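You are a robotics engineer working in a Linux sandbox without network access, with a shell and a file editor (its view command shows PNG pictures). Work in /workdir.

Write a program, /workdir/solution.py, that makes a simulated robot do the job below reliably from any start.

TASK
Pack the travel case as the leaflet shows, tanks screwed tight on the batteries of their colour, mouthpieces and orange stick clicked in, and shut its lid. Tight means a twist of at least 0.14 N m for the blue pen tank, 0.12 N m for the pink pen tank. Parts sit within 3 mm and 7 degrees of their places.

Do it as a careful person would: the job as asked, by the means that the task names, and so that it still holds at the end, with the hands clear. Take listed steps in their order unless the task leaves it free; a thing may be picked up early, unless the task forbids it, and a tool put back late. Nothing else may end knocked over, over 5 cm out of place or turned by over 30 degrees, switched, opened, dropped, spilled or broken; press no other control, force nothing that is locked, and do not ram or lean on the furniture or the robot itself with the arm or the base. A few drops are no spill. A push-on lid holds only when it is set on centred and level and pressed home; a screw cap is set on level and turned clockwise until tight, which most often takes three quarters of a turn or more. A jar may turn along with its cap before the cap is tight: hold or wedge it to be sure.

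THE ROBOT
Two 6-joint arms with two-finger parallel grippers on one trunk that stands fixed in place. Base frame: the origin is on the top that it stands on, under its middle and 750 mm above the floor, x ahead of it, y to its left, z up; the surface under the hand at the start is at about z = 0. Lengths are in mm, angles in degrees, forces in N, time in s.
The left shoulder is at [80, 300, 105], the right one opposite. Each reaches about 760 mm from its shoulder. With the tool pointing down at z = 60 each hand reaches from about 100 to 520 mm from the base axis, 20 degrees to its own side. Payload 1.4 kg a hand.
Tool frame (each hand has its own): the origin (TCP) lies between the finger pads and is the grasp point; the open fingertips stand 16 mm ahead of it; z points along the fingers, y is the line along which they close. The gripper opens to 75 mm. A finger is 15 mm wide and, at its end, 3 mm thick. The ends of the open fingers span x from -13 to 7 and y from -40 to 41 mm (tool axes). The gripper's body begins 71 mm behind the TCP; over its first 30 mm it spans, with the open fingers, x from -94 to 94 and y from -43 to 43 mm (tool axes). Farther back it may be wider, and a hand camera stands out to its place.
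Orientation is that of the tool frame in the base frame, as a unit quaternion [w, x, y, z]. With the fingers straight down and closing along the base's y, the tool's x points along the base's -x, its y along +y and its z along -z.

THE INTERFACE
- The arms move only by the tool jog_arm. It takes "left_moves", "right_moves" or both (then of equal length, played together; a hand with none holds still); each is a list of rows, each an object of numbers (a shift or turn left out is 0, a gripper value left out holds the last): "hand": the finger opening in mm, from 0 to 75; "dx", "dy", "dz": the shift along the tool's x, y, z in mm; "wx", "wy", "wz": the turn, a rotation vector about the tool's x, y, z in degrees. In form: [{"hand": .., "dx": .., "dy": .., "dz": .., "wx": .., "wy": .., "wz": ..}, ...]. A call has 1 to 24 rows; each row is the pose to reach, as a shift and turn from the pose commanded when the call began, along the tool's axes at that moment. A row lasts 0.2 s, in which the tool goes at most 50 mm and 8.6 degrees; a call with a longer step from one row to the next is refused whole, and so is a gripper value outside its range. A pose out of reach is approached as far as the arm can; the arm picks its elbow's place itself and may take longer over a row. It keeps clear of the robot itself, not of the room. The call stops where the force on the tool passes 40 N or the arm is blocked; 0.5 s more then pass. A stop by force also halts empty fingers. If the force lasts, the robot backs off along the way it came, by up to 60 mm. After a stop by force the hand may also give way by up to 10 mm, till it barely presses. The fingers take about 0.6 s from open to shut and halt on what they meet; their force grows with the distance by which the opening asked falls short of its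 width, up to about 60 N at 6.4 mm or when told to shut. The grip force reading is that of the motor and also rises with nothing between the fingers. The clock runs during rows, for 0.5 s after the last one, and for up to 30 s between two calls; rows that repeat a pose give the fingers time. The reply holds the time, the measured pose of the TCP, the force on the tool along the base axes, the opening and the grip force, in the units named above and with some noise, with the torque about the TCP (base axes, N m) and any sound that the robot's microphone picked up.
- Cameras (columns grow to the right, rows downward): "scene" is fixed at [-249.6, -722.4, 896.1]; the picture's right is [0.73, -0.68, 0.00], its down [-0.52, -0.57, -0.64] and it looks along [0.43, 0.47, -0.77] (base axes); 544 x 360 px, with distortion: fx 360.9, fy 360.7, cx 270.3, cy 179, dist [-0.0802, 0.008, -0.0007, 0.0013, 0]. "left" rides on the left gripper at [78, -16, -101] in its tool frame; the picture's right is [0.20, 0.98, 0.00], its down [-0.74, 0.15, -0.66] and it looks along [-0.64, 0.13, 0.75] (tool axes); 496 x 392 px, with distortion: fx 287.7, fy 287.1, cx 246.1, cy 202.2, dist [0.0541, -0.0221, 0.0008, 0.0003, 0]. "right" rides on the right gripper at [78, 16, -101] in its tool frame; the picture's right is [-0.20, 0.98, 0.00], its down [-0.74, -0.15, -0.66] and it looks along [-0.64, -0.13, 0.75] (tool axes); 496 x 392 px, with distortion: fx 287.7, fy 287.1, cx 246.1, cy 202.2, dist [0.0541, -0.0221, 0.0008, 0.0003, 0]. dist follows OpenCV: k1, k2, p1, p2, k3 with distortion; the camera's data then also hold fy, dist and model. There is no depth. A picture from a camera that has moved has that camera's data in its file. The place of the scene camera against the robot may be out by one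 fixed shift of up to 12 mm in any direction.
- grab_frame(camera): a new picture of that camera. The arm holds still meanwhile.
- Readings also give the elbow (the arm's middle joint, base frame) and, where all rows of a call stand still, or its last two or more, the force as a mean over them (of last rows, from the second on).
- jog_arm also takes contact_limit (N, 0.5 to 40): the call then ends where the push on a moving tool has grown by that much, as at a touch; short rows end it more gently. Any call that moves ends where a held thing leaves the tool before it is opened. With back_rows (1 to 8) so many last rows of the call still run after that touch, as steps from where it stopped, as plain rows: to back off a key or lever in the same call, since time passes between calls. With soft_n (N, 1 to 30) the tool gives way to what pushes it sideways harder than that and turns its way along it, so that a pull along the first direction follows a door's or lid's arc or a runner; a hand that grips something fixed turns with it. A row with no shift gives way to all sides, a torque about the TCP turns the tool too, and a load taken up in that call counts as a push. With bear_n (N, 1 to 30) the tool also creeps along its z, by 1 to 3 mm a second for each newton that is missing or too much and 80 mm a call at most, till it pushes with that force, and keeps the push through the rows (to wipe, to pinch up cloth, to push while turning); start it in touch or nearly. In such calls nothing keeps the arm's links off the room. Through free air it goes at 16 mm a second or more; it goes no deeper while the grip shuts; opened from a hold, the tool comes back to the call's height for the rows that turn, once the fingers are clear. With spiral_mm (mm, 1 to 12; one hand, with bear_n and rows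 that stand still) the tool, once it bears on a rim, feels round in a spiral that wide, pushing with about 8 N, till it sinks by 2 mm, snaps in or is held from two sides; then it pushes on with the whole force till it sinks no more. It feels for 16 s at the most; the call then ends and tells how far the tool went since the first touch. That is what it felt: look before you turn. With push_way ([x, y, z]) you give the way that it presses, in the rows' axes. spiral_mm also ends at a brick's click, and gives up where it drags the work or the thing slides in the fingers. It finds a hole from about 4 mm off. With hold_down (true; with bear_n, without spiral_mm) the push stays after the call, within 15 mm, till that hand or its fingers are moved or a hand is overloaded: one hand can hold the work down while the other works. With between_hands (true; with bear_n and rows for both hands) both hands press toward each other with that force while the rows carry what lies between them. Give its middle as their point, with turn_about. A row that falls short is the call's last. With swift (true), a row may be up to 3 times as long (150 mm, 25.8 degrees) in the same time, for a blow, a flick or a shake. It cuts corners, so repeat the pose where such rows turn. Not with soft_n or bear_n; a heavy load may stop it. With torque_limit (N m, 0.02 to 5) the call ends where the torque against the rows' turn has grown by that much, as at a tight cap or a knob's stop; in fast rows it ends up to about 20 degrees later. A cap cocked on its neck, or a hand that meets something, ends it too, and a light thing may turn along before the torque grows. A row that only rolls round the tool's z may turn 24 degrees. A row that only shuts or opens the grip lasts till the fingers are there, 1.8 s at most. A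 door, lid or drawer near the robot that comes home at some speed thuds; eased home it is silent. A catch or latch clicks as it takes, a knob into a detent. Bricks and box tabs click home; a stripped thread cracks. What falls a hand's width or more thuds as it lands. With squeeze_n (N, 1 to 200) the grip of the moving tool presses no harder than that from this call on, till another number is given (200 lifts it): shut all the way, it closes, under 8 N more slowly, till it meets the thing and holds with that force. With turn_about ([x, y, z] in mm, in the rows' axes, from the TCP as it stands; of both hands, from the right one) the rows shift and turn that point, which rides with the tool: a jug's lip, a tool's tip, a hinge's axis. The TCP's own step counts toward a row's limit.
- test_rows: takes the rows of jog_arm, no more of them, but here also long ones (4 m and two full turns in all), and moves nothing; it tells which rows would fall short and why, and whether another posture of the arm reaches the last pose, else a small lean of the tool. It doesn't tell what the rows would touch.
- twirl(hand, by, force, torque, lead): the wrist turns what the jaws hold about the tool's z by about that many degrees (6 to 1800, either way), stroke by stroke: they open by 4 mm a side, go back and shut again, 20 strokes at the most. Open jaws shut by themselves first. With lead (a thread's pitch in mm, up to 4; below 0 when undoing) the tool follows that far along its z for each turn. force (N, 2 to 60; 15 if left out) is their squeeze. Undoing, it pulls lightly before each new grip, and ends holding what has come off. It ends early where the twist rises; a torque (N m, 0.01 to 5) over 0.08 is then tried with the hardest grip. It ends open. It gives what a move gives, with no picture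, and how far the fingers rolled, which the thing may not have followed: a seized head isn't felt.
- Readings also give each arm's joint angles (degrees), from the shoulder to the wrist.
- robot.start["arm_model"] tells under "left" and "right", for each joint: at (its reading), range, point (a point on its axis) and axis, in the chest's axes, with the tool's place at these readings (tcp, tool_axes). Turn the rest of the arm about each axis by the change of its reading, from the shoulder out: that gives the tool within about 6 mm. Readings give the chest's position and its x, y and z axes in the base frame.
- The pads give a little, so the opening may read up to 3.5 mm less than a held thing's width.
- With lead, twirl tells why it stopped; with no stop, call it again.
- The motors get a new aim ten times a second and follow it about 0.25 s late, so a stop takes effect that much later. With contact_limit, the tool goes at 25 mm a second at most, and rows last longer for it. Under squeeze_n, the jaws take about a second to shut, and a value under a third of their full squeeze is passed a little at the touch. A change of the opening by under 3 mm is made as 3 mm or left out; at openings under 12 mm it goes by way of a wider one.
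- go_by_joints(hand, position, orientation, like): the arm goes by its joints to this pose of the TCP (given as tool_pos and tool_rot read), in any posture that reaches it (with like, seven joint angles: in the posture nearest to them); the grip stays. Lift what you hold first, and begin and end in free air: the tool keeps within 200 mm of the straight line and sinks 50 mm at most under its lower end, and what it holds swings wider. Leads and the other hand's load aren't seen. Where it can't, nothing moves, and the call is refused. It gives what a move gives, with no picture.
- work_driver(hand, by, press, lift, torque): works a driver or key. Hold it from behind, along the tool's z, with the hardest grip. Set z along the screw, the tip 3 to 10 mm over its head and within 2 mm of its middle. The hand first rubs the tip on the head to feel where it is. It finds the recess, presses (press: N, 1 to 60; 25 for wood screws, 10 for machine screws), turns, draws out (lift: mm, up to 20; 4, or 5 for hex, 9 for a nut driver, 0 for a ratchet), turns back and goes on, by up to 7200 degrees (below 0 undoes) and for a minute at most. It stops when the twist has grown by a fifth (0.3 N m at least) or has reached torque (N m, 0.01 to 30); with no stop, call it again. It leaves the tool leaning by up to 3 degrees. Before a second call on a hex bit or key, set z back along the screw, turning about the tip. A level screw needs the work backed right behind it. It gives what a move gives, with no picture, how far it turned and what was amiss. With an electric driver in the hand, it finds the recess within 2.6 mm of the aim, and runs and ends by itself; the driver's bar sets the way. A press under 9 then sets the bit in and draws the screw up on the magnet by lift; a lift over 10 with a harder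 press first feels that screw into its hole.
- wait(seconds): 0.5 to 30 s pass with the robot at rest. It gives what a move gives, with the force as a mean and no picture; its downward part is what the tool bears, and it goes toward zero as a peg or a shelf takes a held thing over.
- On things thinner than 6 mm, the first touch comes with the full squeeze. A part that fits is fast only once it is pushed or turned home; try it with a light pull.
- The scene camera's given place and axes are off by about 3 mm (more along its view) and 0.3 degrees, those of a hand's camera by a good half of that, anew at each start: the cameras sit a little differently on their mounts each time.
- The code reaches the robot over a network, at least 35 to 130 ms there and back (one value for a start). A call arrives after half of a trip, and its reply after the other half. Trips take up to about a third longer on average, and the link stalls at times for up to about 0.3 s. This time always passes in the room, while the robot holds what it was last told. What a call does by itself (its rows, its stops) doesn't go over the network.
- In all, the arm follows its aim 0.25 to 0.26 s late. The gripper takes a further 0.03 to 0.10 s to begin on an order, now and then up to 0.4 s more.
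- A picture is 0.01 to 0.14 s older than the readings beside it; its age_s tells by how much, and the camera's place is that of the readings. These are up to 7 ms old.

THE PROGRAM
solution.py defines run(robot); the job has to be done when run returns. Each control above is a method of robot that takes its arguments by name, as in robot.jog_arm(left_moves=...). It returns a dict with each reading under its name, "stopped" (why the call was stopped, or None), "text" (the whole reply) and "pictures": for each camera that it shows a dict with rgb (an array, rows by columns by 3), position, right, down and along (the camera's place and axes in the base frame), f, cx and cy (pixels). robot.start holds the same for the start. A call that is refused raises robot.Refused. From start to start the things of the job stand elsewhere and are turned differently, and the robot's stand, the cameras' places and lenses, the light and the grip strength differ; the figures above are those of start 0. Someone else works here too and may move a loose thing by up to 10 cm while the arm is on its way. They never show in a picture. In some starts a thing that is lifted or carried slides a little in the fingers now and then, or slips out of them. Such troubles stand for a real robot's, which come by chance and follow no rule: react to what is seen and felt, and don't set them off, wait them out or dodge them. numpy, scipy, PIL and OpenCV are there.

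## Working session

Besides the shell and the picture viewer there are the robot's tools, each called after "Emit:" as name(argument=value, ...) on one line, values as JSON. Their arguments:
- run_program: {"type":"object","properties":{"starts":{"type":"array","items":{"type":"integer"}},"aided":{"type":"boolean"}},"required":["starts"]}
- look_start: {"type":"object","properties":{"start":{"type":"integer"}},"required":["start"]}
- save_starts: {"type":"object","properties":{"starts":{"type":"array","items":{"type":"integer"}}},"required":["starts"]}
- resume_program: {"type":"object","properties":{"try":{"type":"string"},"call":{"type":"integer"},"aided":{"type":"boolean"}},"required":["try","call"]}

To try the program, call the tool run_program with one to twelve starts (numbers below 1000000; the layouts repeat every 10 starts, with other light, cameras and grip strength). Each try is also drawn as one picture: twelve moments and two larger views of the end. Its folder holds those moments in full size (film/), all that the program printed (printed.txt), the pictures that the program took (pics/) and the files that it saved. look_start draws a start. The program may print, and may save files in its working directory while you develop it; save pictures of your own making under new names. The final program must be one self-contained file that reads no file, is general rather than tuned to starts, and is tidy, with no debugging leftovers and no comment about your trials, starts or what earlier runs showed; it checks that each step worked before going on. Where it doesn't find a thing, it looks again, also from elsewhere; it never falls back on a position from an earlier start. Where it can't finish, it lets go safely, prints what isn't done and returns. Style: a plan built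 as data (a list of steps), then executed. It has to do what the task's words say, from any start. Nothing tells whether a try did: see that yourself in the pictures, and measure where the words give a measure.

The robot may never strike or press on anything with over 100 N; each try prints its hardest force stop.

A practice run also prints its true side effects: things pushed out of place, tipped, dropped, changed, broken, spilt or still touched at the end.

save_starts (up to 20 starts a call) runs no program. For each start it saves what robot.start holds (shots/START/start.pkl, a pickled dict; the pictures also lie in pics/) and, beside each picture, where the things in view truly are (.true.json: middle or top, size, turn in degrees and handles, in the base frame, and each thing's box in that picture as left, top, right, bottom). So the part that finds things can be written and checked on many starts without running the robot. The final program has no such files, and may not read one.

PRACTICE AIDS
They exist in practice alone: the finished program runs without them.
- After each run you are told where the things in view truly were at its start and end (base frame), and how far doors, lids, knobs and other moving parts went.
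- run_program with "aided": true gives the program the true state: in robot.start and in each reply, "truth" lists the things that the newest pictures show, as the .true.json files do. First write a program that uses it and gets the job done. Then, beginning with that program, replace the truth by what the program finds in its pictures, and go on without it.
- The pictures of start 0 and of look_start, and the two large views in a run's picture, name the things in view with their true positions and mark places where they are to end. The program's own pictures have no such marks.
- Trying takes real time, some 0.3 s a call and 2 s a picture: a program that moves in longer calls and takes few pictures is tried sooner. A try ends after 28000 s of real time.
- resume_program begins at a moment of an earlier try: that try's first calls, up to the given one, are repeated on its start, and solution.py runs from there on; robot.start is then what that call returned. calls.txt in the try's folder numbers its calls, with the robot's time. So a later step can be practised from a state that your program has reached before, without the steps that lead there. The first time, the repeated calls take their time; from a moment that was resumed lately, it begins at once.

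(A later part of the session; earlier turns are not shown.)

```bash
cd /workdir && cat src/a_kin.py src/b_vis.py src/c_shapes.py src/d_things.py
```

```text
import itertools
import math
from collections import namedtuple

import cv2
import numpy as np
from scipy.spatial import ConvexHull
from scipy.spatial.transform import Rotation

# ---------------------------------------------------------------- geometry

X, Y, Z = np.eye(3)


def vec(*a):
    return np.array(a, float)


def unit(v):
    return np.asarray(v, float) / np.linalg.norm(v)


def turn(w):
    """Rotation matrix of a rotation vector in degrees."""
    return cv2.Rodrigues(np.radians(np.asarray(w, float)))[0]


def turn_of(R):
    """Rotation vector, in degrees, of a rotation matrix."""
    return np.degrees(Rotation.from_matrix(R).as_rotvec())


def frame(p=(0, 0, 0), R=None):
    T = np.eye(4)
    T[:3, 3] = p
    if R is not None:
        T[:3, :3] = R
    return T


def spin(axis, deg):
    """Turn about X, Y or Z; one for each angle, if there are many."""
    k, a = int(np.argmax(axis)), np.radians(deg)
    i, j = (k + 1) % 3, (k + 2) % 3
    T = np.zeros(np.shape(a) + (4, 4))
    T[..., k, k] = T[..., 3, 3] = 1
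    T[..., i, i] = T[..., j, j] = np.cos(a)
    T[..., j, i], T[..., i, j] = np.sin(a), -np.sin(a)
    return T


def shift(x=0.0, y=0.0, z=0.0):
    return frame((x, y, z))


def inv(T):
    return frame(-T[:3, :3].T @ T[:3, 3], T[:3, :3].T)


def apply(T, pts):
    pts = np.asarray(pts, float)
    return pts @ np.swapaxes(T[..., :3, :3], -1, -2) + (T[..., None, :3, 3] if T.ndim > 2 else T[:3, 3])


def twist(v):
    return frame(v[:3], turn(v[3:6]))


def twist_of(T):
    return np.r_[T[:3, 3], turn_of(T[:3, :3])]


def blend(A, B, f):
    return A @ twist(twist_of(inv(A) @ B) * f)


def wrap(deg):
    return (deg + 180.0) % 360.0 - 180.0


def yaw_of(T):
    return math.degrees(math.atan2(T[1, 0], T[0, 0]))


def pointing(p, yaw=0.0, pitch=0.0, roll=0.0):
    """Tool pose: fingers down, leaned forward by pitch, headed by yaw, rolled about themselves."""
    return frame(p) @ spin(Z, yaw) @ spin(Y, 180 - pitch) @ spin(Z, roll)


# ---------------------------------------------------------------- arm model

SIDE = {"left": 1.0, "right": -1.0}
OTHER = {"left": "right", "right": "left"}
JOINT_REACH = vec(5, 6, 6, 4, 3, 2)
JOINT_LOW = vec(-148, -88, 2, -88, 2, -118)
JOINT_HIGH = vec(173, 118, 175, 88, 178, 118)
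UPPER_ARM, FOREARM, WRIST = 264.0, (-60.0, 245.0), 74.0
HAND = vec(44.0, 0.0, 166.0)
MOUNT = {hand: shift(77.7, -16.1 * s, -100.7) @ spin(Z, 168.3 * s) @ spin(Y, 41.03) @ spin(Z, -90) for hand, s in SIDE.items()}
LINK_WEIGHTS = ((1, 13, (0, 0, 132)), (2, 10, (-50, 0, 120)), (3, 4.5, (-20, 0, 60)), (4, 4, (0, 0, 10)), (5, 7, (0, 0, 70)))


def links(hand, q):
    """Frames of the six links and, last, of the tool."""
    s, q = SIDE[hand], np.transpose(q)
    steps = [shift(60, 300 * s, 105) @ spin(Z, -s * q[0]),
             shift(20) @ spin(Y, q[1]),
             shift(z=UPPER_ARM) @ spin(Y, q[2]),
             shift(FOREARM[0], 0, FOREARM[1]) @ spin(Y, q[3]),
             shift(z=WRIST) @ spin(X, -s * (q[4] - 90)),
             spin(Z, -s * q[5]),
             frame(HAND)]
    out = [steps[0]]
    for step in steps[1:]:
        out.append(out[-1] @ step)
    return out


def forward(hand, q):
    return links(hand, q)[-1]


def weight_torques(hand, q):
    """What the arm's own weight asks of each joint, roughly, in N m."""
    s, L = SIDE[hand], links(hand, q)
    axes = [-s * L[0][..., :3, 2], L[1][..., :3, 1], L[2][..., :3, 1], L[3][..., :3, 1], -s * L[4][..., :3, 0], -s * L[5][..., :3, 2]]
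    torques = np.zeros(np.shape(q))
    for k, weight, centre in LINK_WEIGHTS:
        at = (L[k] @ np.r_[centre, 1])[..., :3]
        for j in range(1, k + 1):
            arm = at - L[j][..., :3, 3]
            torques[..., j] += weight * (axes[j][..., 1] * arm[..., 0] - axes[j][..., 0] * arm[..., 1]) / 1000
    return torques


def inverse(hand, T):
    """Joint angles for a tool pose, or None if it is too far; the joints' ranges aren't applied."""
    s = SIDE[hand]
    w = apply(T, -HAND) - vec(60, 300 * s, 105)
    heading = math.degrees(math.atan2(w[1], w[0]))
    R = turn(-Z * heading) @ T[:3, :3]
    lean = math.degrees(math.atan2(R[0, 2], R[2, 2]))
    lean = (lean + 45) % 360 - 45
    side = math.degrees(math.asin(np.clip(-R[1, 2], -1, 1)))
    roll = math.degrees(math.atan2(R[1, 0], R[1, 1]))
    r = math.hypot(w[0], w[1]) - 20 - WRIST * math.sin(math.radians(lean))
    h = w[2] - WRIST * math.cos(math.radians(lean))
    fore = math.hypot(*FOREARM)
    c = (r * r + h * h - UPPER_ARM ** 2 - fore ** 2) / (2 * UPPER_ARM * fore)
    if abs(c) > 1:
        return None
    bend = math.acos(c)
    q2 = math.degrees(math.atan2(r, h) - math.atan2(fore * math.sin(bend), UPPER_ARM + fore * math.cos(bend)))
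    q3 = math.degrees(bend - math.atan2(*FOREARM))
    return vec(-s * heading, q2, q3, lean - q2 - q3, 90 - s * side, -s * roll)


def joint_room(q):
    """Degrees left to the nearest joint stop."""
    return -999.0 if q is None else float(min((q - JOINT_LOW).min(), (JOINT_HIGH - q).min()))


# ---------------------------------------------------------------- pictures and edge fitting

class Picture:
    """One picture with its lens, and the camera's pose as the robot reads it."""

    def __init__(self, data):
        self.rgb = np.asarray(data["rgb"], np.float32)
        self.height, self.width = self.rgb.shape[:2]
        self.f = vec(data["f"], data.get("fy", data["f"]))
        self.c = vec(data["cx"], data["cy"])
        self.dist = np.asarray(data.get("dist", np.zeros(5)), float)
        axes = np.array([data["right"], data["down"], data["along"]], float).T
        self.pose = frame(data["position"], Rotation.from_matrix(axes).as_matrix())
        self.smooth = cv2.GaussianBlur(self.rgb, (0, 0), 0.6)

    def pixels(self, pts):
        """Pixels of points in the camera's frame."""
        depth = np.maximum(pts[..., 2], 1.0)
        x, y = np.clip(pts[..., 0] / depth, -1.4, 1.4), np.clip(pts[..., 1] / depth, -1.4, 1.4)
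        k1, k2, p1, p2, k3 = self.dist
        r2 = np.minimum(x * x + y * y, 1.6)
        k = 1 + r2 * (k1 + r2 * (k2 + r2 * k3))
        return np.stack([x * k + 2 * p1 * x * y + p2 * (r2 + 2 * x * x),
                         y * k + p1 * (r2 + 2 * y * y) + 2 * p2 * x * y], -1) * self.f + self.c

    def rays(self, uv):
        K = np.array([[self.f[0], 0, self.c[0]], [0, self.f[1], self.c[1]], [0, 0, 1]])
        xy = cv2.undistortPoints(np.asarray(uv, float).reshape(-1, 1, 2), K, self.dist).reshape(-1, 2)
        return np.c_[xy, np.ones(len(xy))]

    def sample(self, uv, image=None):
        flat = uv.reshape(-1, 2).astype(np.float32)
        pad = -len(flat) % 1000
        flat = np.vstack([flat, np.zeros((pad, 2), np.float32)]).reshape(-1, 1000, 2)
        image = self.smooth if image is None else image
        out = cv2.remap(image, flat, None, cv2.INTER_LINEAR, borderMode=cv2.BORDER_REPLICATE)
        return out.reshape(-1, *image.shape[2:])[:uv.size // 2].reshape(uv.shape[:-1] + image.shape[2:])

    def frames(self, pts):
        """Which points of the camera's frame lie inside the picture."""
        uv = self.pixels(pts)
        return (pts[..., 2] > 20) & (uv > 3).all(-1) & (uv[..., 0] < self.width - 4) & (uv[..., 1] < self.height - 4)

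    def dark_share(self, pts):
        """The share of those points of the camera's frame that lie in the picture at which it is dark."""
        grey, uv = self.smooth.mean(2), self.pixels(pts[self.frames(pts)])
        return float(np.mean(self.sample(uv, grey) < 0.45 * np.percentile(grey, 95))) if len(uv) > 10 else 0.0


def edges(points, along, outward, change, slack=0.0):
    """Edge samples as rows: point, direction, the way out of the shape, the colour's change on that way, slack in pixels."""
    points = np.atleast_2d(points)
    return np.hstack([points] + [np.broadcast_to(a, points.shape) for a in (along, outward, change)] + [0 * points[:, :1] + slack])


def straight_edge(a, b, outward, change, step=2.5, trim=1.0, slack=0.0):
    a, b = np.asarray(a, float), np.asarray(b, float)
    length = np.linalg.norm(b - a)
    s = np.linspace(trim, length - trim, max(2, round(length / step)))
    return edges(a + np.outer(s, (b - a) / length), (b - a) / length, outward, change, slack)


def round_edge(centre, radius, change, count=24):
    a = np.arange(count) * 2 * np.pi / count
    out = np.c_[np.cos(a), np.sin(a), 0 * a]
    return edges(np.asarray(centre) + radius * out, np.cross(Z, out), out, change)


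def moved(T, E):
    R = T[:3, :3].T
    return np.hstack([apply(T, E[:, :3]), E[:, 3:6] @ R, E[:, 6:9] @ R, E[:, 9:]])


def edge_normals(pic, E):
    """Pixels of edge samples in the camera's frame, and their outward normals in the picture."""
    uv = pic.pixels(E[:, :3])
    t = pic.pixels(E[:, :3] + 0.1 * E[:, 3:6]) - uv
    n = np.c_[-t[:, 1], t[:, 0]] / (np.linalg.norm(t, axis=1, keepdims=True) + 1e-12)
    side = np.sum((pic.pixels(E[:, :3] + 0.1 * E[:, 6:9]) - uv) * n, 1)
    return uv, n * np.where(side < 0, -1.0, 1.0)[:, None]


def edge_response(pic, uv, n, change, reach):
    """For each sample, how well the picture shows its change of colour at each half pixel along the normal."""
    s = np.arange(-reach - 1, reach + 1.01, 0.5)
    across, along = uv[:, None] + n[:, None] * s[None, :, None], n[:, None, ::-1] * vec(1, -1)
    colours = sum(pic.sample(across + k * along) for k in (-1.2, 0, 1.2)) / 3
    step = colours[:, 4:] - colours[:, :-4]
    size = np.linalg.norm(change, axis=1)
    known = size > 0
    way = change / np.maximum(size, 1e-9)[:, None]
    slope = np.where(known[:, None], np.einsum("nkc,nc->nk", step, way), np.linalg.norm(step, axis=2))
    light = np.maximum(colours[:, 4:], colours[:, :-4]).max(2) + 15
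    return s[2:-2], slope, slope / light


def find_edges(pic, E, reach, least=0.04):
    """The picture's edge points that match edge samples given in the camera's frame."""
    uv, n = edge_normals(pic, E)
    s, slope, contrast = edge_response(pic, uv, n, E[:, 9:12], reach)
    peak = (slope[:, 1:-1] >= slope[:, :-2]) & (slope[:, 1:-1] > slope[:, 2:]) & (contrast[:, 1:-1] > least)
    merit = peak * np.sqrt(np.clip(contrast[:, 1:-1], 0, 0.5)) * np.exp(-0.5 * (s[1:-1] / (0.7 * reach)) ** 2)
    k, rows = merit.argmax(1) + 1, np.arange(len(E))
    a, b, c = slope[rows, k - 1], slope[rows, k], slope[rows, k + 1]
    found = merit.max(1) > 0
    offset = s[k] + 0.25 * np.clip((a - c) / np.minimum(a - 2 * b + c, -1e-6), -1, 1)
    return uv + n * offset[:, None], n, found * np.clip(contrast[rows, k] / 0.25, 0, 1)


class Fit:
    """A body's pose in the camera's frame, what the picture tells of it (in the body's axes), and the share of edges met."""

    def __init__(self, pose, info, share, count):
        self.pose, self.info, self.share, self.count = pose, info, share, count


def fit_pose(pic, outline, start, prior_info, prior=None, reaches=(8, 5, 3, 2, 2)):
    """Move a body from start till its outline(pose) lies on the picture's edges, held near prior by prior_info."""
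    pose, prior = start, start if prior is None else prior
    info, share, count = np.zeros((6, 6)), 0.0, 0
    nudges = [twist(0.01 * e) for e in np.eye(6)]
    for reach in reaches:
        E = outline(pose)
        if len(E) < 6:
            return Fit(pose, np.zeros((6, 6)), 0.0, 0)
        target, n, weight = find_edges(pic, moved(pose, E), reach)
        for scale in (0.5 * reach, 0.35 * reach, 0.25 * reach):
            uv = pic.pixels(apply(pose, E[:, :3]))
            J = np.array([np.sum((pic.pixels(apply(pose @ D, E[:, :3])) - uv) * n, 1) / 0.01 for D in nudges]).T
            miss = np.sum((target - uv) * n, 1)
            w = weight / (1 + (miss / (scale + 2 * E[:, 12])) ** 2) ** 2 / (EDGE_NOISE + E[:, 12] / 2) ** 2
            info = J.T @ (J * w[:, None])
            pull = prior_info @ twist_of(inv(prior) @ pose)
            pose = pose @ twist(np.linalg.solve(info + prior_info, J.T @ (w * miss) - pull))
        met = (weight > 0) & (np.abs(miss) < 0.8 + E[:, 12])
        share, count = float(met.mean()), int(met.sum())
    return Fit(pose, info, share, count)


def sweep(pic, hidden, E, pose, mm, deg, count=3):
    """Poses, up to so far from pose in its own plane, at which the picture best bears the edges out."""
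    E = E[::1 + len(E) // 250]
    _, n = edge_normals(pic, moved(pose, E))
    step = max(2.5 * np.median(apply(pose, E[:, :3])[:, 2]) / pic.f[0], mm / 14)
    grid = np.arange(-mm, mm + step / 2, step)
    moves = np.array([(x, y, yaw) for yaw in np.linspace(-deg, deg, 1 + 2 * round(deg / 2.5)) for x in grid for y in grid])
    poses = spin(Z, moves[:, 2])
    poses[:, :2, 3] = moves[:, :2]
    uv = pic.pixels(apply(pose @ poses, E[:, :3]))
    soft = cv2.GaussianBlur(pic.rgb, (0, 0), 1.2)
    inner, outer = pic.sample(uv - 2 * n, soft), pic.sample(uv + 2 * n, soft)
    size = np.linalg.norm(E[:, 9:12], axis=1)
    slope = np.where(size > 0, np.sum((outer - inner) * E[:, 9:12], 2) / np.maximum(size, 1e-9), np.linalg.norm(outer - inner, axis=2))
    support = np.clip(slope / (np.maximum(inner, outer).max(2) + 15) / 0.15, 0, 1) * (pic.sample(uv, hidden) < 0.5)
    score, found = support.mean(1), []
    for _ in range(count):
        found.append(pose @ poses[score.argmax()])
        score[np.abs(moves[:, :2] - moves[score.argmax(), :2]).max(1) < 2.5 * step] = 0
    return found


def loose(*sigmas):
    return np.diag(1.0 / np.square(np.asarray(sigmas, float)))


EDGE_NOISE = 0.7


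# ---------------------------------------------------------------- shapes

class Solid:
    """A convex body, kept as its corners and its bounding planes."""

    def __init__(self, corners, planes=None):
        self.corners = np.asarray(corners, float)
        if planes is None:
            planes = np.unique(ConvexHull(self.corners).equations.round(5), axis=0)
        self.planes = planes

    def at(self, T):
        normals = self.planes[:, :3] @ T[:3, :3].T
        return Solid(apply(T, self.corners), np.c_[normals, self.planes[:, 3] - normals @ T[:3, 3]])

    def gap(self, pts):
        """A lower bound of the distance to each point; below zero inside."""
        return (pts @ self.planes[:, :3].T + self.planes[:, 3]).max(-1)

    def hides(self, pts, eye, grow):
        near = pts @ self.planes[:, :3].T + self.planes[:, 3] - grow
        far = self.planes[:, :3] @ eye + self.planes[:, 3] - grow
        cut = near / np.where(np.abs(near - far) < 1e-9, 1e-9, near - far)
        enter = np.where(near > 0, cut, 0).max(1)
        leave = np.where(far > 0, cut, 1).min(1)
        return (enter < leave) & ~((near > 0) & (far > 0)).any(1)


def box(x, y, z):
    return Solid([(a, b, c) for a in x for b in y for c in z])


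def drum(z0, z1, r0, r1):
    a = np.arange(12) * np.pi / 6
    return Solid(np.vstack([np.c_[r * np.cos(a), r * np.sin(a), 0 * a + z] for r, z in ((r0, z0), (r1, z1))]))


def unhidden(E, eye, solids, grow):
    for solid in solids:
        E = E[~solid.hides(E[:, :3], eye, grow)]
    return E


NO_EDGES = np.zeros((0, 13))
ANY, LIGHTER = vec(0, 0, 0), vec(1, 1, 1)


class Round:
    """A turned part along its z: sections (z0, z1, r0, r1, change at its outline), lines round it, and a bore on top."""

    def __init__(self, sections, spots, lines=(), bore=None):
        self.sections, self.spots, self.lines, self.bore = sections, spots, lines, bore
        self.length, self.thickness = sections[-1][1], 2 * max(s[2] for s in sections)
        self.solids = [drum(*s[:4]) for s in sections]
        profile = [(0, 0, None)]
        for z0, z1, r0, r1, change in sections:
            profile += [(r0, z0, change)] * (abs(r0 - profile[-1][0]) > 0.5) + [(r1, z1, change)]
        profile.append((0, self.length, None))
        normals = [unit((b[1] - a[1], a[0] - b[0])) for a, b in zip(profile, profile[1:])]
        self.corners = [(r, z, change, m, n) for (r, z, change), m, n in zip(profile[1:], normals, normals[1:])
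                        if change is not None and m[0] * n[1] - m[1] * n[0] > 0.05]

    def outline(self, eye):
        far, way = max(math.hypot(eye[0], eye[1]), 1e-6), math.atan2(eye[1], eye[0])
        found, step = [NO_EDGES], 1.2 * np.linalg.norm(eye) / far

        def ring(r, z):
            E = round_edge(z * Z, r, ANY, round(12 + 3.5 * r))
            return E, np.c_[E[:, 6:9] @ eye - r, np.full(len(E), eye[2] - z)]

        for z0, z1, r0, r1, change in self.sections:
            tangent = (r0 + (r1 - r0) / (z1 - z0) * (eye[2] - z0)) / far
            if change is not None and abs(tangent) < 0.95 and z1 - z0 > 1.5 * step:
                for a in (way - math.acos(tangent), way + math.acos(tangent)):
                    out = vec(math.cos(a), math.sin(a), 0)
                    found.append(straight_edge(r0 * out + z0 * Z, r1 * out + z1 * Z, out, change, step, step / 2, 1.0))
        for r, z, change, m, n in self.corners:
            E, sight = ring(r, z)
            E[:, 6:9], E[:, 9:12] = E[:, 6:9] * (m + n)[0] + Z * (m + n)[1], change
            found.append(E[(sight @ m > 0) != (sight @ n > 0)])
        for z, r, change in self.lines:
            E, sight = ring(r, z)
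            E[:, 6:9], E[:, 9:12] = Z, change
            found.append(E[sight[:, 0] > 0.3 * np.linalg.norm(sight, axis=1)])
        if self.bore and eye[2] > self.length:
            found.append(round_edge(self.length * Z, self.bore, ANY, 14))
        return unhidden(np.vstack(found), eye, self.solids, -0.25)


def slab_outline(eye, half_x, half_y, z0, z1, change, bevel=0.0, step=1.5):
    """The edges of an upright box that stand against what lies behind it."""
    half, middle = vec(half_x, half_y, (z1 - z0) / 2), Z * (z0 + z1) / 2
    found = [NO_EDGES]
    for k in range(3):
        i, j = (k + 1) % 3, (k + 2) % 3
        for a in (-1, 1):
            for b in (-1, 1):
                if (a * (eye - middle)[i] > half[i]) == (b * (eye - middle)[j] > half[j]):
                    continue
                along, corner = np.eye(3)[k], np.eye(3)[i] * a + np.eye(3)[j] * b
                centre = middle + corner * (half - bevel)
                out = unit(np.cross(along, eye - centre))
                out = out if out @ corner > 0 else -out
                run = along * (half[k] - bevel)
                found.append(straight_edge(centre + out * bevel - run, centre + out * bevel + run, out, change, step))
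    return np.vstack(found)


def rim_edges(corners, z, change, step=2.5):
    """The sides of a flat outline whose corners run counter-clockwise."""
    pts = [vec(x, y, z) for x, y in corners]
    return np.vstack([straight_edge(a, b, np.cross(unit(b - a), Z), change, step)
                      for a, b in zip(pts, pts[1:] + pts[:1]) if np.linalg.norm(b - a) > 2.4])


def oblong(x, y, half_x, half_y):
    return [(x - half_x, y - half_y), (x + half_x, y - half_y), (x + half_x, y + half_y), (x - half_x, y + half_y)]


class Block:
    """A square part along its z: boxes (half x, half y, z0, z1, bevel, change at its outline), and a slot on top."""

    def __init__(self, boxes, spots, slot=None):
        self.boxes, self.spots, self.slot = boxes, spots, slot
        self.length, self.thickness = boxes[-1][3], 2 * max(b[1] for b in boxes)
        self.solids = [box((-x, x), (-y, y), (z0, z1)) for x, y, z0, z1, _, _ in boxes]

    def outline(self, eye):
        found = [NO_EDGES]
        for i, (x, y, z0, z1, bevel, change) in enumerate(self.boxes):
            if change is not None:
                E = slab_outline(eye, x, y, z0, z1, change, bevel)
                found.append(unhidden(E, eye, self.solids[:i] + self.solids[i + 1:], 0.3))
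        if self.slot and eye[2] > self.length:
            found.append(rim_edges(oblong(0, 0, *self.slot), self.length, LIGHTER, 1.2))
        return np.vstack(found)


# ---------------------------------------------------------------- the hand as its own camera sees it

def finger_solids(opening):
    found = []
    for s in (-1, 1):
        def corners(*pts):
            return Solid([(x, s * (opening / 2 + t), z) for x, t, z in pts])
        kink = [(5.9, 0, -11), (5.9, 7.5, -11), (-31, 0, -11), (-31, 7.5, -11)]
        found += [corners((5.5, 0, 16.3), (5.5, 2.9, 16.3), (-7.5, 0, 16), (-7.5, 2.5, 16), *kink),
                  corners((6, 1, -56), (6, 26, -56), (-72, 1, -56), (-72, 26, -56), *kink)]
    return found


def finger_edges(opening, eye):
    found = []
    for s in (-1, 1):
        def side(a, b, outward, step, trim):
            a, b = (vec(x, s * (opening / 2 + t), z) for x, t, z in (a, b))
            found.append(straight_edge(a, b, outward, LIGHTER, step, trim))
        tip_in, tip_out, kink, heel = (5.52, 0.08, 16.26), (5.52, 2.87, 16.26), (5.85, 7.48, -11.22), (-7.72, -0.32, 14.65)
        side(tip_out, kink, s * Y, 3, 3)
        side(kink, (5.74, 21.31, -44), s * Y, 2.2, 4)
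        side(tip_in, tip_out, Z, 0.9, 0.85)
        if opening / 2 - s * eye[1] > 6:
            side(tip_in, heel, -s * Y, 2.2, 2.6)
            side(heel, (-51.91, 2.36, -35), -s * Y, 4, 8)
    return np.vstack(found)


RAIL = box((-95, 10), (-90, 90), (-76, -53))


# ---------------------------------------------------------------- the things of the job

# The way each colour leans from grey, in the logarithms of red, green and blue.
HUE = {"blue": vec(-.17, -.06, .23), "pink": vec(.24, -.21, -.03), "orange": vec(.44, -.01, -.43),
       "green": vec(-.27, .27, 0), "yellow": vec(.3, .18, -.48), "brown": vec(.2, -.02, -.18),
       "red": vec(.54, -.28, -.26), "brass": vec(.24, .07, -.31), "lining": vec(-.37, -.05, .42)}
# How the colour changes from a part to what lies behind it.
AWAY = {"blue": vec(1, .8, .3), "pink": vec(.2, 1, .6), "orange": vec(-.8, 0, 1), "green": vec(1, .2, .6),
        "yellow": vec(-.2, 0, 1), "brown": vec(.6, .9, 1), "red": vec(0, 1, 1), "brass": vec(-.3, .1, 1)}

FOAM_TOP = 22.0
RINGS = {"brown": 54, "green": 18, "yellow": -18, "red": -54}
RING_X = 88
COIL_HOLES = [(x, 58) for x in (-88, -56, -24, 8)]
BATTERY_SOCKETS = {"blue": (-70, 45), "pink": (-20, 45)}
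PEN_SLOTS = {"pink": -23, "blue": -55}
LID_OPEN, LID_DEPTH = 112.0, 34.0


def on_axis(colour, *heights):
    return [(z * Z, colour) for z in heights]


def battery(colour):
    away, fade = AWAY[colour], 0.2 - unit(HUE[colour])
    return Round([(0, 3.2, 6.8, 6.8, ANY), (3.2, 61.8, 6.75, 6.75, away), (61.8, 70, 6.9, 6.9, ANY), (70, 74, 3, 3, AWAY["brass"])],
                 on_axis(colour, 28, 46), lines=[(3.2, 6.9, -fade), (55.6, 6.9, away), (58, 6.9, -away), (61.8, 6.9, fade)])


def tank(colour):
    away, fade = AWAY[colour], 0.2 - unit(HUE[colour])
    return Round([(0, 8, 6.9, 6.9, ANY), (8, 36.7, 6.55, 6.55, away), (36.7, 45, 6.9, 6.9, ANY)],
                 on_axis(colour, 22), lines=[(8, 6.9, -fade), (36.7, 6.9, fade), (45, 6.9, ANY)], bore=2.95)


def refill(colour):
    away = AWAY[colour]
    return Round([(0, 3.3, 9.5, 9.5, ANY), (3.3, 24.3, 9.5, 9.5, away), (24.3, 26, 9.5, 9.5, None), (26, 30.5, 9.5, 7.2, None),
                  (30.5, 40, 7.2, 7.2, away), (40, 46, 3.5, 3.5, None)],
                 on_axis(colour, 12, 38), lines=[(3.3, 9.5, -away), (24.3, 9.5, away), (30.5, 7.2, -away)])


MOUTHPIECE = Round([(0, 6, 2.6, 2.6, LIGHTER), (6, 13, 4.6, 4, LIGHTER), (13, 20, 4, 4.3, LIGHTER)], on_axis("black", 13))
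COIL = Round([(0, 24.3, 5.35, 5.35, ANY), (24.3, 26, 5.35, 3, None)], on_axis("brass", 18),
             lines=[(15.5, 5.35, vec(-.1, .3, 1)), (18, 5.35, vec(-.5, -.7, -1))])
CAR_PLUG = Round([(0, 3, 2.5, 2.5, None), (3, 10, 6, 9.4, LIGHTER), (10, 37.6, 9.4, 9.4, LIGHTER), (37.6, 49.4, 10.3, 10.3, ANY)],
                 on_axis("black", 12, 30), lines=[(37.6, 10.3, LIGHTER)])
WALL_PLUG = Block([(7.5, 3, 0, 16, 0, None), (15, 11, 16, 46, 3, ANY)], [], slot=(6.2, 2.4))
STICK = Block([(5.9, 2.1, 0, 10, 0, ANY), (8.65, 4.7, 10, 37.8, 1.5, AWAY["orange"])], on_axis("orange", 16, 30))


class Holder:
    ground = 100, 75

    def __init__(self, top, sockets):
        self.top, self.spots = top, []
        self.solids = [box((-100, 100), (-75, 75), (0, top))]
        self.rim = np.vstack([rim_edges(oblong(0, 0, 100, 75), top, ANY, 3.5)]
                             + [round_edge((x, y, top), r, LIGHTER, round(3 * r)) for x, y, r in sockets])

    def outline(self, eye):
        return self.rim


class Case:
    ground = 112.5, 80

    def __init__(self):
        self.top = FOAM_TOP
        self.solids = [box((-112.5, 112.5), (-80, 80), (0, FOAM_TOP))]
        self.marks = np.vstack(
            [round_edge((RING_X, y, FOAM_TOP), 13.5, AWAY[c] - 0.3, 32) for c, y in RINGS.items()]
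            + [round_edge((43, y, FOAM_TOP), 5, AWAY[c] - 0.3, 14) for c, y in PEN_SLOTS.items()]
            + [round_edge((x, y, FOAM_TOP), 6.05, LIGHTER, 20) for x, y in COIL_HOLES]
            + [rim_edges(oblong(0, 0, 109.3, 76.9), FOAM_TOP, -LIGHTER, 4.5)])
        plug = [(-101, 9), (-84.6, 9), (-84.6, 15.5), (-53.3, 15.5), (-53.3, 9.75), (-21.4, 9.75)]
        pens = [(-68, -73), (-42, -73)]
        for y in sorted(PEN_SLOTS.values()):
            side = [(-42, 7.53), (16.5, 7.53), (16.5, 5.3), (30.7, 5.3)]
            pens += [(x, y - w) for x, w in side] + [(x, y + w) for x, w in side[::-1]]
        pens += [(-42, -5), (-68, -5)]
        for y in sorted(PEN_SLOTS.values())[::-1]:
            pens += [(-68, y + 7.53), (-101, y + 7.53), (-101, y - 7.53), (-68, y - 7.53)]
        pockets = oblong(25, 18, 26, 11), [(x, 18 - w) for x, w in plug] + [(x, 18 + w) for x, w in plug[::-1]], pens
        self.rims = np.vstack([rim_edges(p, FOAM_TOP, LIGHTER) for p in pockets])
        self.spots = ([(vec(RING_X, y + side, FOAM_TOP), c) for c, y in RINGS.items() for side in (-11.5, 11.5)]
                      + [(vec(x, y, FOAM_TOP), "foam") for x in (-95, -40, 25, 62) for y in (-70, -39, 0, 41, 68)]
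                      + [(vec(x, y, 12), "black") for x in (-113, 113) for y in (-60, 0, 60)]
                      + [(vec(x, y, 12), "black") for x in (-80, 0, 80) for y in (-81, 84)]
                      + [(vec(x, y, 0), "white") for x in (-135, 135) for y in (-95, -30)])

    def outline(self, eye):
        sight = eye - self.rims[:, :3]
        facing = np.sum(sight * self.rims[:, 6:9], 1) < -0.15 * np.linalg.norm(sight, axis=1)
        return np.vstack([self.marks, self.rims[facing]])


class Lid:
    """In its own frame the hinge is the x axis, and the shut lid lies toward -y."""
    solids = [box((-112.5, 112.5), (-161, 0), (0, LID_DEPTH))]
    face = [(x, y, LID_DEPTH - 4) for x in range(-100, 101, 20) for y in range(-150, 0, 20)]
    spots = [(vec(x, y, LID_DEPTH - 4), "lining") for x in (-75, 0, 75) for y in (-40, -125)]

    @staticmethod
    def hinged(angle):
        return shift(0, 81, FOAM_TOP) @ spin(X, -angle)

    @staticmethod
    def outline(eye):
        middle = shift(y=-80.5)
        return moved(middle, slab_outline(apply(inv(middle), eye), 112.5, 80.5, 0, LID_DEPTH, LIGHTER, 0.5, 5))


class Thing:
    """A shape, and where it is: on the table (no parent), on another thing, or in a hand (the hand's name).

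    Its seat is where it belongs on its parent; local is where it was last seen there.
    """

    def __init__(self, name, shape, parent=None, local=None):
        self.name, self.shape, self.parent, self.local = name, shape, parent, local
        self.seat, self.untouched = local, True

    def put(self, parent, local):
        self.parent, self.local, self.seat, self.untouched = parent, local, local, False


def catalogue():
    columns, case = (-69, -23, 23, 69), Thing("case", Case())
    stand = Thing("pen parts holder", Holder(20, [(x, y, r) for x in (-70, -20) for y, r in ((45, 7.6), (-2, 7.6), (-50, 3.6))]))
    tray = Thing("refill holder", Holder(14, [(x, y, r) for x in columns for y, r in ((48, 10.1), (-1, 6.1))]))
    things = [case, stand, tray, Thing("lid", Lid, case, Lid.hinged(LID_OPEN)),
              Thing("blue battery", battery("blue"), stand, shift(*BATTERY_SOCKETS["blue"], 4)),
              Thing("pink battery", battery("pink"), stand, shift(*BATTERY_SOCKETS["pink"], 4)),
              Thing("pink tank", tank("pink"), stand, shift(-70, -2, 8)),
              Thing("blue tank", tank("blue"), stand, shift(-20, -2, 8)),
              Thing("blue mouthpiece", MOUTHPIECE, stand, shift(-70, -50, 14)),
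              Thing("pink mouthpiece", MOUTHPIECE, stand, shift(-20, -50, 14)),
              Thing("wall plug", WALL_PLUG, stand, shift(55, 35, 4)),
              Thing("stick", STICK, stand, shift(55, -40, 10)),
              Thing("car plug", CAR_PLUG, tray, shift(-25.1, -50, 21) @ spin(Y, 90))]
    for i, (x, colour) in enumerate(zip(columns, ("green", "yellow", "brown", "red"))):
        things += [Thing(f"{colour} refill", refill(colour), tray, shift(x, 48, 4)),
                   Thing(f"coil {i + 1}", COIL, tray, shift(x, -1, 5))]
    things[3].untouched = False
    return {thing.name: thing for thing in things}
```

```bash
cd /workdir && cat src/e_search.py src/f_belief.py src/g_world.py
```

```text
# ---------------------------------------------------------------- finding a body anywhere in a picture

GRID = 3.0


def likeness(pic):
    """For each colour's name, a picture of how like it each pixel is, from 0 to 1; the table's tint counts as none."""
    logs = np.log(pic.smooth + 10)
    small = cv2.resize(logs, None, fx=1 / 8, fy=1 / 8, interpolation=cv2.INTER_AREA)
    light = small.mean(2)
    bright, cast = (small - light[..., None])[light > np.median(light)], np.zeros(3)
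    for spread in (0.12, 0.06, 0.04, 0.04):
        cast = np.average(bright, 0, np.exp(-0.5 * np.sum(np.square(bright - cast), 1) / spread ** 2) + 1e-12)
    white = cv2.GaussianBlur(cv2.dilate(light, np.ones((13, 13), np.uint8)), (0, 0), 4)
    dark = cv2.resize(white, (pic.width, pic.height)) - logs.mean(2)
    tint = logs - cast - logs.mean(2, keepdims=True)
    strength = np.linalg.norm(tint, axis=2)
    maps = {"black": (dark - 0.6) / 0.4 - 4 * np.maximum(strength - 0.15, 0), "white": (0.6 - dark) / 0.3,
            "foam": np.minimum((tint[..., 2] - tint[..., 0]) / 0.06, np.minimum((0.25 - strength) / 0.1, (1.1 - dark) / 0.3))}
    for name, hue in HUE.items():
        along = tint @ unit(hue)
        maps[name] = (along - 1.3 * np.sqrt(np.maximum(strength ** 2 - along ** 2, 0)) - 0.04) / 0.14
    return {name: np.clip(m, 0, 1).astype(np.float32) for name, m in maps.items()}


def search(pic, camera, hidden, spots, middle, half, count=3):
    """The places (score, x, y, yaw) near middle at which a body's coloured spots suit the picture best."""
    pad = int(max(np.linalg.norm(p[:2]) for p, _ in spots) / GRID) + 2
    xs, ys = (middle[k] + GRID * np.arange(-int(half[k] / GRID) - pad, int(half[k] / GRID) + pad) for k in range(2))
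    ground = np.stack(np.meshgrid(xs, ys, [0.0], indexing="ij"), -1)[:, :, 0]
    maps, views, layers = likeness(pic), {}, []
    for p, colour in spots:
        z = round(p[2] / 2) * 2
        if (z, colour) not in views:
            pts = apply(inv(camera), ground + z * Z)
            uv = pic.pixels(pts)
            seen = (pic.frames(pts) & (pic.sample(uv, hidden) < 0.5)).astype(np.float32)
            like = pic.sample(uv, maps[colour]) * seen
            if colour in HUE and colour != "lining":
                like = cv2.dilate(like, np.ones((2, 2), np.uint8)) - 1.5 * cv2.blur(like, (17, 17))
            elif colour == "black":
                like = like - 0.7 * cv2.blur(like, (21, 21))
            views[z, colour] = (np.maximum(like, 0) - 0.3) * seen
        layers.append(views[z, colour])
    n, m = len(xs) - 2 * pad, len(ys) - 2 * pad
    best, heading = np.full((n, m), -np.inf, np.float32), np.zeros((n, m))
    for yaw in range(0, 360, 2):
        score = np.zeros((n, m), np.float32)
        for layer, (i, j, _) in zip(layers, np.rint(apply(spin(Z, yaw), [p for p, _ in spots]) / GRID).astype(int) + pad):
            score += layer[i:i + n, j:j + m]
        heading[score > best] = yaw
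        np.maximum(best, score, out=best)
    found = []
    for _ in range(count):
        i, j = np.unravel_index(best.argmax(), best.shape)
        found.append((best[i, j] / len(spots), xs[i + pad], ys[j + pad], heading[i, j]))
        best[max(i - 8, 0):i + 9, max(j - 8, 0):j + 9] = -np.inf
    return found


# ---------------------------------------------------------------- where the hands and the bodies truly are

class Belief:
    """A Kalman filter over each arm's errors and the place (x, y, yaw) of each body on the table."""

    OFFSET, SAG, PLAY, FOOT, CAMERA = (slice(6 * k, 6 * k + 6) for k in range(5))
    PLAY_SIGMA = vec(0.12, 0.08, 0.08, 0.12, 0.15, 0.25)
    ARM_SIGMA = np.r_[2.5, 2.0, 2.0, 3.5, 2.5, 2.5, 0.01, 0.15, 0.25, 0.7, 1.0, 0.01, PLAY_SIGMA,
                      1.5, 1.5, 1.5, 0.3, 0.3, 0.3, 1.5, 1.5, 2.2, 0.15, 0.15, 0.15]
    FIT_FLOOR = np.diag(np.square([0.08, 0.08, 0.08, 0.06, 0.06, 0.06]))

    def __init__(self, bodies):
        self.slots = {hand: np.arange(30) + 30 * k for k, hand in enumerate(SIDE)}
        self.slots.update({body: np.arange(3) + 60 + 3 * k for k, body in enumerate(bodies)})
        self.x = np.zeros(60 + 3 * len(bodies))
        self.P = np.diag(np.square(np.r_[self.ARM_SIGMA, self.ARM_SIGMA, np.ones(3 * len(bodies))]))

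    def of(self, key, x=None):
        return (self.x if x is None else x)[self.slots[key]]

    def slack(self, hand, q, x=None):
        """True joint angles less those that are read."""
        e = self.of(hand, x)
        return e[self.OFFSET] + e[self.SAG] * weight_torques(hand, q) + e[self.PLAY]

    def links(self, hand, q, x=None):
        foot = twist(self.of(hand, x)[self.FOOT])
        return [foot @ T for T in links(hand, q + self.slack(hand, q, x))]

    def tool(self, hand, q, x=None):
        return self.links(hand, q, x)[-1]

    def mount(self, hand, x=None):
        return MOUNT[hand] @ twist(self.of(hand, x)[self.CAMERA])

    def body(self, body, x=None):
        px, py, yaw = self.of(body, x)
        return shift(px, py) @ spin(Z, yaw)

    def joints(self, hand, T):
        """The joint readings at which the tool truly is at T, or None."""
        true = inverse(hand, inv(twist(self.of(hand)[self.FOOT])) @ T)
        return None if true is None else true - self.slack(hand, true - self.slack(hand, true))

    def put(self, body, place, mm, deg):
        k = self.slots[body]
        self.x[k], self.P[k, :], self.P[:, k] = place, 0, 0
        self.doubt(body, mm, deg)

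    def doubt(self, body, mm, deg):
        k = self.slots[body]
        self.P[k, k] += np.square([mm, mm, deg])

    def stir(self, hand, travel):
        """A joint that moves takes up its play anew."""
        k, keep = self.slots[hand][self.PLAY], 0.3 + 0.65 * np.exp(-np.abs(travel) / 2)
        self.x[k] *= keep
        self.P[k, :] *= keep[:, None]
        self.P[:, k] *= keep
        self.P[k, k] += (1 - keep ** 2) * self.PLAY_SIGMA ** 2

    def expect(self, model, keys, floor=FIT_FLOOR, x=None):
        """The pose that model(x) gives, its slopes, and its covariance."""
        x = self.x if x is None else x
        pose, H = model(x), np.zeros((6, len(x)))
        for k in np.concatenate([self.slots[key] for key in keys]):
            H[:, k] = twist_of(inv(pose) @ model(x + 0.01 * np.eye(len(x))[k])) / 0.01
        return pose, H, H @ self.P @ H.T + floor

    def learn(self, model, keys, fit, floor=FIT_FLOOR):
        """Take in a fit that was made with what expect gave as its prior."""
        x = self.x
        for _ in range(3):
            pose, H, S = self.expect(model, keys, floor, x)
            gain = self.P @ H.T @ np.linalg.inv(S)
            miss = twist_of(inv(pose) @ fit.pose)
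            x = self.x + gain @ (miss + H @ (x - self.x))
            if np.abs(miss).max() < 1:
                break
        P = self.P - gain @ (S - np.linalg.inv(np.linalg.inv(S) + fit.info)) @ gain.T
        self.x, self.P = x, (P + P.T) / 2


# ---------------------------------------------------------------- the world as the program knows it

LINK_BALLS = [(1, [(0, 0, z) for z in range(0, 265, 44)], 42),
              (2, [(0, 0, 0), (-40, 0, 30)] + [(-60, 0, z) for z in range(65, 246, 45)], 38),
              (3, [(-15, 0, 35)], 36), (4, [(0, 0, 0), (-30, 0, 0), (-55, 0, 0), (0, 0, 40), (0, 0, 70)], 33),
              (6, [(x, y, -80) for x in (-70, -44, -18) for y in (-28, 0, 28)], 19)]
UPPER_LINK = box((-42, 42), (-48, 48), (-60, UPPER_ARM))
POLE = Solid([(x + r * a, r * b, z) for x, z, r in ((0, 0, 50), (0, 60, 45), (-260, 700, 45)) for a in (-1, 1) for b in (-1, 1)])


def hand_balls(hand, opening):
    """Balls (x, y, z, radius) that fill the fingers and the camera, in the tool's frame."""
    balls = [(85, -17 * SIDE[hand], -111, 20)] + [(x, -0.2 * x * SIDE[hand], -112, 12) for x in (5, 30, 55)]
    for z, back, radius in ((14.3, -5.8, 2), (9, -10, 2.3), (2, -16, 3), (-7, -23, 3.8), (-19, -33, 6), (-36, -45, 9.5), (-56, -66, 14)):
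        for x in np.linspace(6 - radius, back, 2 + int(-back // 18)):
            balls += [(x, s * (opening / 2 + radius), z, radius) for s in (-1, 1)]
    return np.array(balls, float)


def filling(shape):
    """Balls that fill a part."""
    if isinstance(shape, Round):
        return np.array([(0, 0, z, max(r0, r1)) for z0, z1, r0, r1, _ in shape.sections
                         for z in np.linspace(z0, z1, 2 + int((z1 - z0) / 9))])
    return np.array([(x, 0, z, y) for hx, y, z0, z1, _, _ in shape.boxes for x in (y - hx, hx - y)
                     for z in np.linspace(z0, z1, 4)])


def apart(a, ra, b, rb):
    """The least distance between two sets of balls, for each row of their centres."""
    return (np.linalg.norm(a[:, :, None] - b[:, None], axis=3) - ra[:, None] - rb).min((1, 2))


class View:
    """A hand camera's picture, and the arm's joints and opening at that time."""

    def __init__(self, hand, pic, q, opening):
        self.hand, self.pic, self.q, self.opening = hand, pic, q, opening


class World:
    def __init__(self, start):
        self.things = catalogue()
        self.bodies = [thing for thing in self.things.values() if thing.parent is None]
        self.belief = Belief(self.bodies)
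        self.q, self.read, self.opening, self.force, self.torque, self.sounds = {}, {}, {}, {}, {}, []
        self.note(start)

    def note(self, reply):
        for hand in SIDE:
            w, x, y, z = reply[f"{hand}_tool_rot"]
            self.read[hand] = frame(reply[f"{hand}_tool_pos"], Rotation.from_quat([x, y, z, w]).as_matrix())
            q = inverse(hand, self.read[hand])
            if hand in self.q and np.abs(q - self.q[hand]).max() > 0.3:
                self.belief.stir(hand, q - self.q[hand])
            self.q[hand], self.opening[hand] = q, reply[f"{hand}_gripper_width"]
            self.force[hand], self.torque[hand] = vec(*reply[f"{hand}_force"]), vec(*reply[f"{hand}_wrist_torque"])
        if reply.get("heard"):
            self.sounds.append(str(reply["heard"]))

    def pose(self, thing):
        if isinstance(thing, str):
            return self.belief.tool(thing, self.q[thing])
        return self.belief.body(thing) if thing.parent is None else self.pose(thing.parent) @ thing.local

    def family(self, thing):
        """A thing or a hand's load, with all that rides on it, as (thing, pose in the first one's frame)."""
        found = [] if isinstance(thing, str) else [(thing, np.eye(4))]
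        for child in self.things.values():
            if child.parent == thing:
                found += [(rider, child.local @ T) for rider, T in self.family(child)]
        return found

    def solids(self, parents, without=()):
        return [solid.at(self.pose(parent) @ T) for parent in parents for thing, T in self.family(parent)
                if thing not in without for solid in thing.shape.solids]

    def balls(self, hand, q, opening, loaded=True):
        """Centres, for each row of joint readings, and radii of balls that fill an arm and its load."""
        L = self.belief.links(hand, np.atleast_2d(q))
        ends = [hand_balls(hand, opening)]
        for thing, T in self.family(hand) if loaded else []:
            ends.append(filling(thing.shape))
            ends[-1][:, :3] = apply(T, ends[-1][:, :3])
        ends = np.vstack(ends)
        centres = [apply(L[k], pts) for k, pts, _ in LINK_BALLS] + [apply(L[6], ends[:, :3])]
        return np.concatenate(centres, 1), np.concatenate([[r] * len(pts) for _, pts, r in LINK_BALLS] + [ends[:, 3]])

    def robot_mask(self, pic, camera):
        """Where the arms stand in the scene camera's picture."""
        mask = np.zeros((pic.height, pic.width), np.float32)
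        for hand in SIDE:
            centres, radii = self.balls(hand, self.q[hand], self.opening[hand])
            for p, r in zip(apply(inv(camera), centres[0]), radii):
                if p[2] > 50:
                    cv2.circle(mask, np.rint(pic.pixels(p)).astype(int).tolist(), int((r + 6) * pic.f[0] / p[2]), 1, -1)
        return mask

    def spots(self, body):
        return [(apply(T, p), colour) for thing, T in self.family(body) for p, colour in thing.shape.spots]

    # ------------------------------------------------------------ seeing

    def camera(self, view, x=None):
        return self.belief.tool(view.hand, view.q, x) @ self.belief.mount(view.hand, x)

    def hand_solids(self, view):
        return [solid.at(inv(self.belief.mount(view.hand))) for solid in finger_solids(view.opening) + [RAIL]]

    def hand_mask(self, view, loaded=True):
        mask = np.zeros((view.pic.height, view.pic.width), np.float32)
        load = [solid.at(inv(self.camera(view))) for solid in self.solids([view.hand]) if loaded]
        for solid in self.hand_solids(view) + load:
            cv2.fillConvexPoly(mask, cv2.convexHull(np.rint(view.pic.pixels(solid.corners)).astype(np.int32)), 1)
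        return cv2.dilate(mask, np.ones((13, 13), np.uint8))

    def outline(self, view, members):
        """A function that gives the edges of a group of things that the camera can see, for a pose of the group."""
        things = [thing for thing, _ in members]
        fingers, margin = self.hand_solids(view), 0.8 if view.opening < 11 else 2.0
        mate = OTHER[view.hand]
        others = self.solids(self.bodies + list(SIDE), things) + [solid.at(self.pose(mate)) for solid in finger_solids(self.opening[mate])]
        others.append(UPPER_LINK.at(self.belief.links(view.hand, view.q)[1]))
        others = [solid.at(inv(self.camera(view))) for solid in others]
        own = [[solid.at(T) for solid in thing.shape.solids] for thing, T in members]

        def visible(pose):
            eye, found = inv(pose)[:3, 3], []
            for i, (thing, T) in enumerate(members):
                E = moved(T, thing.shape.outline(apply(inv(T), eye)))
                E = E[view.pic.frames(apply(pose, E[:, :3]))]
                found.append(unhidden(E, eye, sum(own[:i] + own[i + 1:], []), 0.8))
            E = unhidden(moved(pose, np.vstack(found)), np.zeros(3), others, 0.8)
            for solid in fingers:
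                E = E[~solid.hides(1.6 * E[:, :3], np.zeros(3), margin)]
            return moved(inv(pose), E)
        return visible

    def fit_fingers(self, view):
        """Learn where the camera sits on the hand from the outline of the empty fingers."""
        def model(x):
            return inv(self.belief.mount(view.hand, x))
        start, _, S = self.belief.expect(model, [view.hand])
        E = finger_edges(view.opening, MOUNT[view.hand][:3, 3])
        E = E[view.pic.frames(apply(start, E[:, :3]))]
        fit = fit_pose(view.pic, lambda _: E, start, np.linalg.inv(S), reaches=(12, 9, 6, 4, 3, 2, 2))
        if fit.share > 0.6:
            self.belief.learn(model, [view.hand], fit)
        return fit

    def fit_body(self, view, body):
        """Fit a body, with all that stands on it, from where it is believed to be and from around there."""
        def model(x):
            return inv(self.camera(view, x)) @ self.belief.body(body, x)
        prior, _, S = self.belief.expect(model, [view.hand, body])
        visible = self.outline(view, [(thing, T) for thing, T in self.family(body) if thing.untouched])
        fits = [fit_pose(view.pic, visible, prior, np.linalg.inv(S), prior, (5, 4, 3, 2, 2))]
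        around = min(3 * math.sqrt(S[0, 0] + S[1, 1]), 35)
        if around > 5 and len(visible(prior)) > 10:
            for start in sweep(view.pic, self.hand_mask(view), visible(prior), prior, around, min(around / 5, 5)):
                fits.append(fit_pose(view.pic, visible, start, np.linalg.inv(S), prior, (8, 8, 6, 5, 4, 3, 2, 2)))
        fit = max(fits, key=lambda f: f.share * f.count)
        miss = twist_of(inv(prior) @ fit.pose)
        fit.surprise = math.sqrt(miss @ np.linalg.solve(S, miss))
        fit.take = lambda: self.belief.learn(model, [view.hand, body], fit)
        return fit

    def fit_offered(self, view, part):
        """Fit what the other hand holds, and so learn how the two hands stand to each other."""
        def model(x):
            return inv(self.camera(view, x)) @ self.belief.tool(part.parent, self.q[part.parent], x) @ part.local
        floor = np.diag(np.square([0.8, 0.8, 0.8, 0.7, 0.7, 0.7]))
        prior, _, S = self.belief.expect(model, list(SIDE), floor)
        visible = self.outline(view, self.family(part))
        plane = frame(apply(prior, 40 * Z))
        starts = sweep(view.pic, self.hand_mask(view), moved(inv(plane) @ prior, visible(prior)), plane, 22, 2.5)
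        fits = [fit_pose(view.pic, visible, start, np.linalg.inv(S), prior, (6, 6, 5, 4, 3, 2, 2))
                for start in [prior] + [start @ inv(plane) @ prior for start in starts]]
        fit = max(fits, key=lambda f: f.share * f.count)
        fit.miss = twist_of(inv(prior) @ fit.pose)
        fit.take = lambda: self.belief.learn(model, list(SIDE), fit, floor)
        return fit

    def fit_part(self, view, part, local, pivot, play, tries=((0,) * 6,), reaches=(6, 4, 3, 3, 2.5)):
        """Fit a part that sits at local on its parent, with some play (mm, degrees) in the frame pivot, from each try at it."""
        seat = inv(self.camera(view)) @ self.pose(part.parent) @ pivot
        visible = self.outline(view, [(thing, inv(pivot) @ local @ T) for thing, T in self.family(part)])
        fits = [fit_pose(view.pic, visible, seat @ twist(v), loose(*play), seat, reaches) for v in tries]
        for fit in fits:
            fit.miss = twist_of(inv(seat) @ fit.pose)
            fit.local = pivot @ twist(fit.miss) @ inv(pivot) @ local
        return max(fits, key=lambda f: f.share * f.count - np.sum(np.square(f.miss / play)))

    def fit_slid(self, view, part):
        """Fit a held part anywhere in the plane between the fingers."""
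        pivot = shift(z=10) @ spin(X, 90)
        plane = inv(self.camera(view)) @ self.pose(part.parent) @ pivot
        E = self.outline(view, [(thing, inv(pivot) @ part.local @ T) for thing, T in self.family(part)])(plane)
        starts = sweep(view.pic, self.hand_mask(view, False), E, plane, 9, 15, 5) if len(E) > 10 else [plane]
        return self.fit_part(view, part, part.local, pivot, (4, 4, 0.3, 0.7, 1, 8), [twist_of(inv(plane) @ T) for T in starts])

    # ------------------------------------------------------------ keeping clear

    def floor(self, pts):
        """Away from the things of the job the table's load is unknown, so the arms stay the higher the farther out."""
        away = np.full(pts.shape[:-1], np.inf)
        for body in self.bodies:
            local = apply(inv(self.pose(body)), pts)[..., :2]
            away = np.minimum(away, np.linalg.norm(np.maximum(np.abs(local) - body.shape.ground, 0), axis=-1))
        return np.clip(1.8 * (away - 75), 0, 245)

    def clearance(self, hand, opening, without=(), loaded=True, partner=True):
        """A function that gives, for rows of joint readings, the arm's least distance to anything."""
        solids = self.solids(self.bodies, without) + [POLE]
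        planes = np.vstack([solid.planes for solid in solids]).astype(np.float32)
        cuts = np.cumsum([0] + [len(solid.planes) for solid in solids[:-1]])
        other = OTHER[hand]
        mate, mate_radii = self.balls(other, self.q[other], self.opening[other])
        upper, outer = len(LINK_BALLS[0][1]), sum(len(pts) for _, pts, _ in LINK_BALLS[:3])
        foot = apply(shift(60, 300 * SIDE[hand]), [(0, y, z) for y, z in ((-65, -35), (65, -35), (0, 10), (0, 55))])

        def least(q):
            centres, radii = self.balls(hand, q, opening, loaded)
            free, r = centres[:, upper:].astype(np.float32), radii[upper:]
            gaps = np.maximum.reduceat(free @ planes[:, :3].T + planes[:, 3], cuts, axis=2).min(2)
            gaps = (np.minimum(gaps, free[..., 2] - self.floor(free)) - r).min(1)
            trunk = np.concatenate([centres[:, :upper], np.broadcast_to(foot, (len(centres), 4, 3))], 1)
            gaps = np.minimum(gaps, apart(centres[:, outer:], radii[outer:], trunk, np.r_[radii[:upper], [48] * 4] + 8))
            return np.minimum(gaps, apart(centres, radii, mate, mate_radii) - 4) if partner else gaps
        return least


def route(start, goal, clearance, margin):
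    """Corner points of a free way between two sets of joint readings, or None."""
    ends = np.array([start, goal])
    allowed = clearance(ends) - 1.5

    def free(a, b):
        way = np.linspace(a, b, 2 + int(np.abs((b - a) * JOINT_REACH).sum() / 16))
        gone = np.linalg.norm((way[:, None] - ends) * JOINT_REACH, axis=2)
        need = np.minimum(margin, (allowed + 0.12 * gone).min(1))
        return all((clearance(way[k::4]) >= need[k::4]).all() for k in range(min(4, len(way))))

    def length(path):
        return np.linalg.norm(np.diff(path, axis=0) * JOINT_REACH, axis=1).sum()

    def branch(tree, k):
        return [] if k is None else branch(tree, tree[k][1]) + [tree[k][0]]

    if free(start, goal):
        return [start, goal]
    rng, trees, paths = np.random.default_rng(0), [[(start, None)], [(goal, None)]], []
    for attempt in range(1200):
        spread = 6 + min(attempt / 6, 45)
        q = start + (goal - start) * rng.uniform() if attempt % 3 else ends[rng.integers(2)]
        q = np.clip(q + rng.normal(size=6) * spread * vec(0.6, 1, 1, 1, 0.5, 1), JOINT_LOW + 4, JOINT_HIGH - 4)
        if clearance(q)[0] < margin / 2:
            continue
        joined = []
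        for tree in trees:
            k = int(np.argmin([length([node, q]) for node, _ in tree]))
            if free(tree[k][0], q):
                tree.append((q, k))
                joined.append(branch(tree, len(tree) - 1))
        if len(joined) == 2:
            paths.append(joined[0] + joined[1][-2::-1])
        if len(paths) >= 3:
            break
    for path in paths:
        k = 1
        while k < len(path) - 1:
            if free(path[k - 1], path[k + 1]):
                del path[k]
            else:
                k += 1
    return min(paths, key=length, default=None)
```

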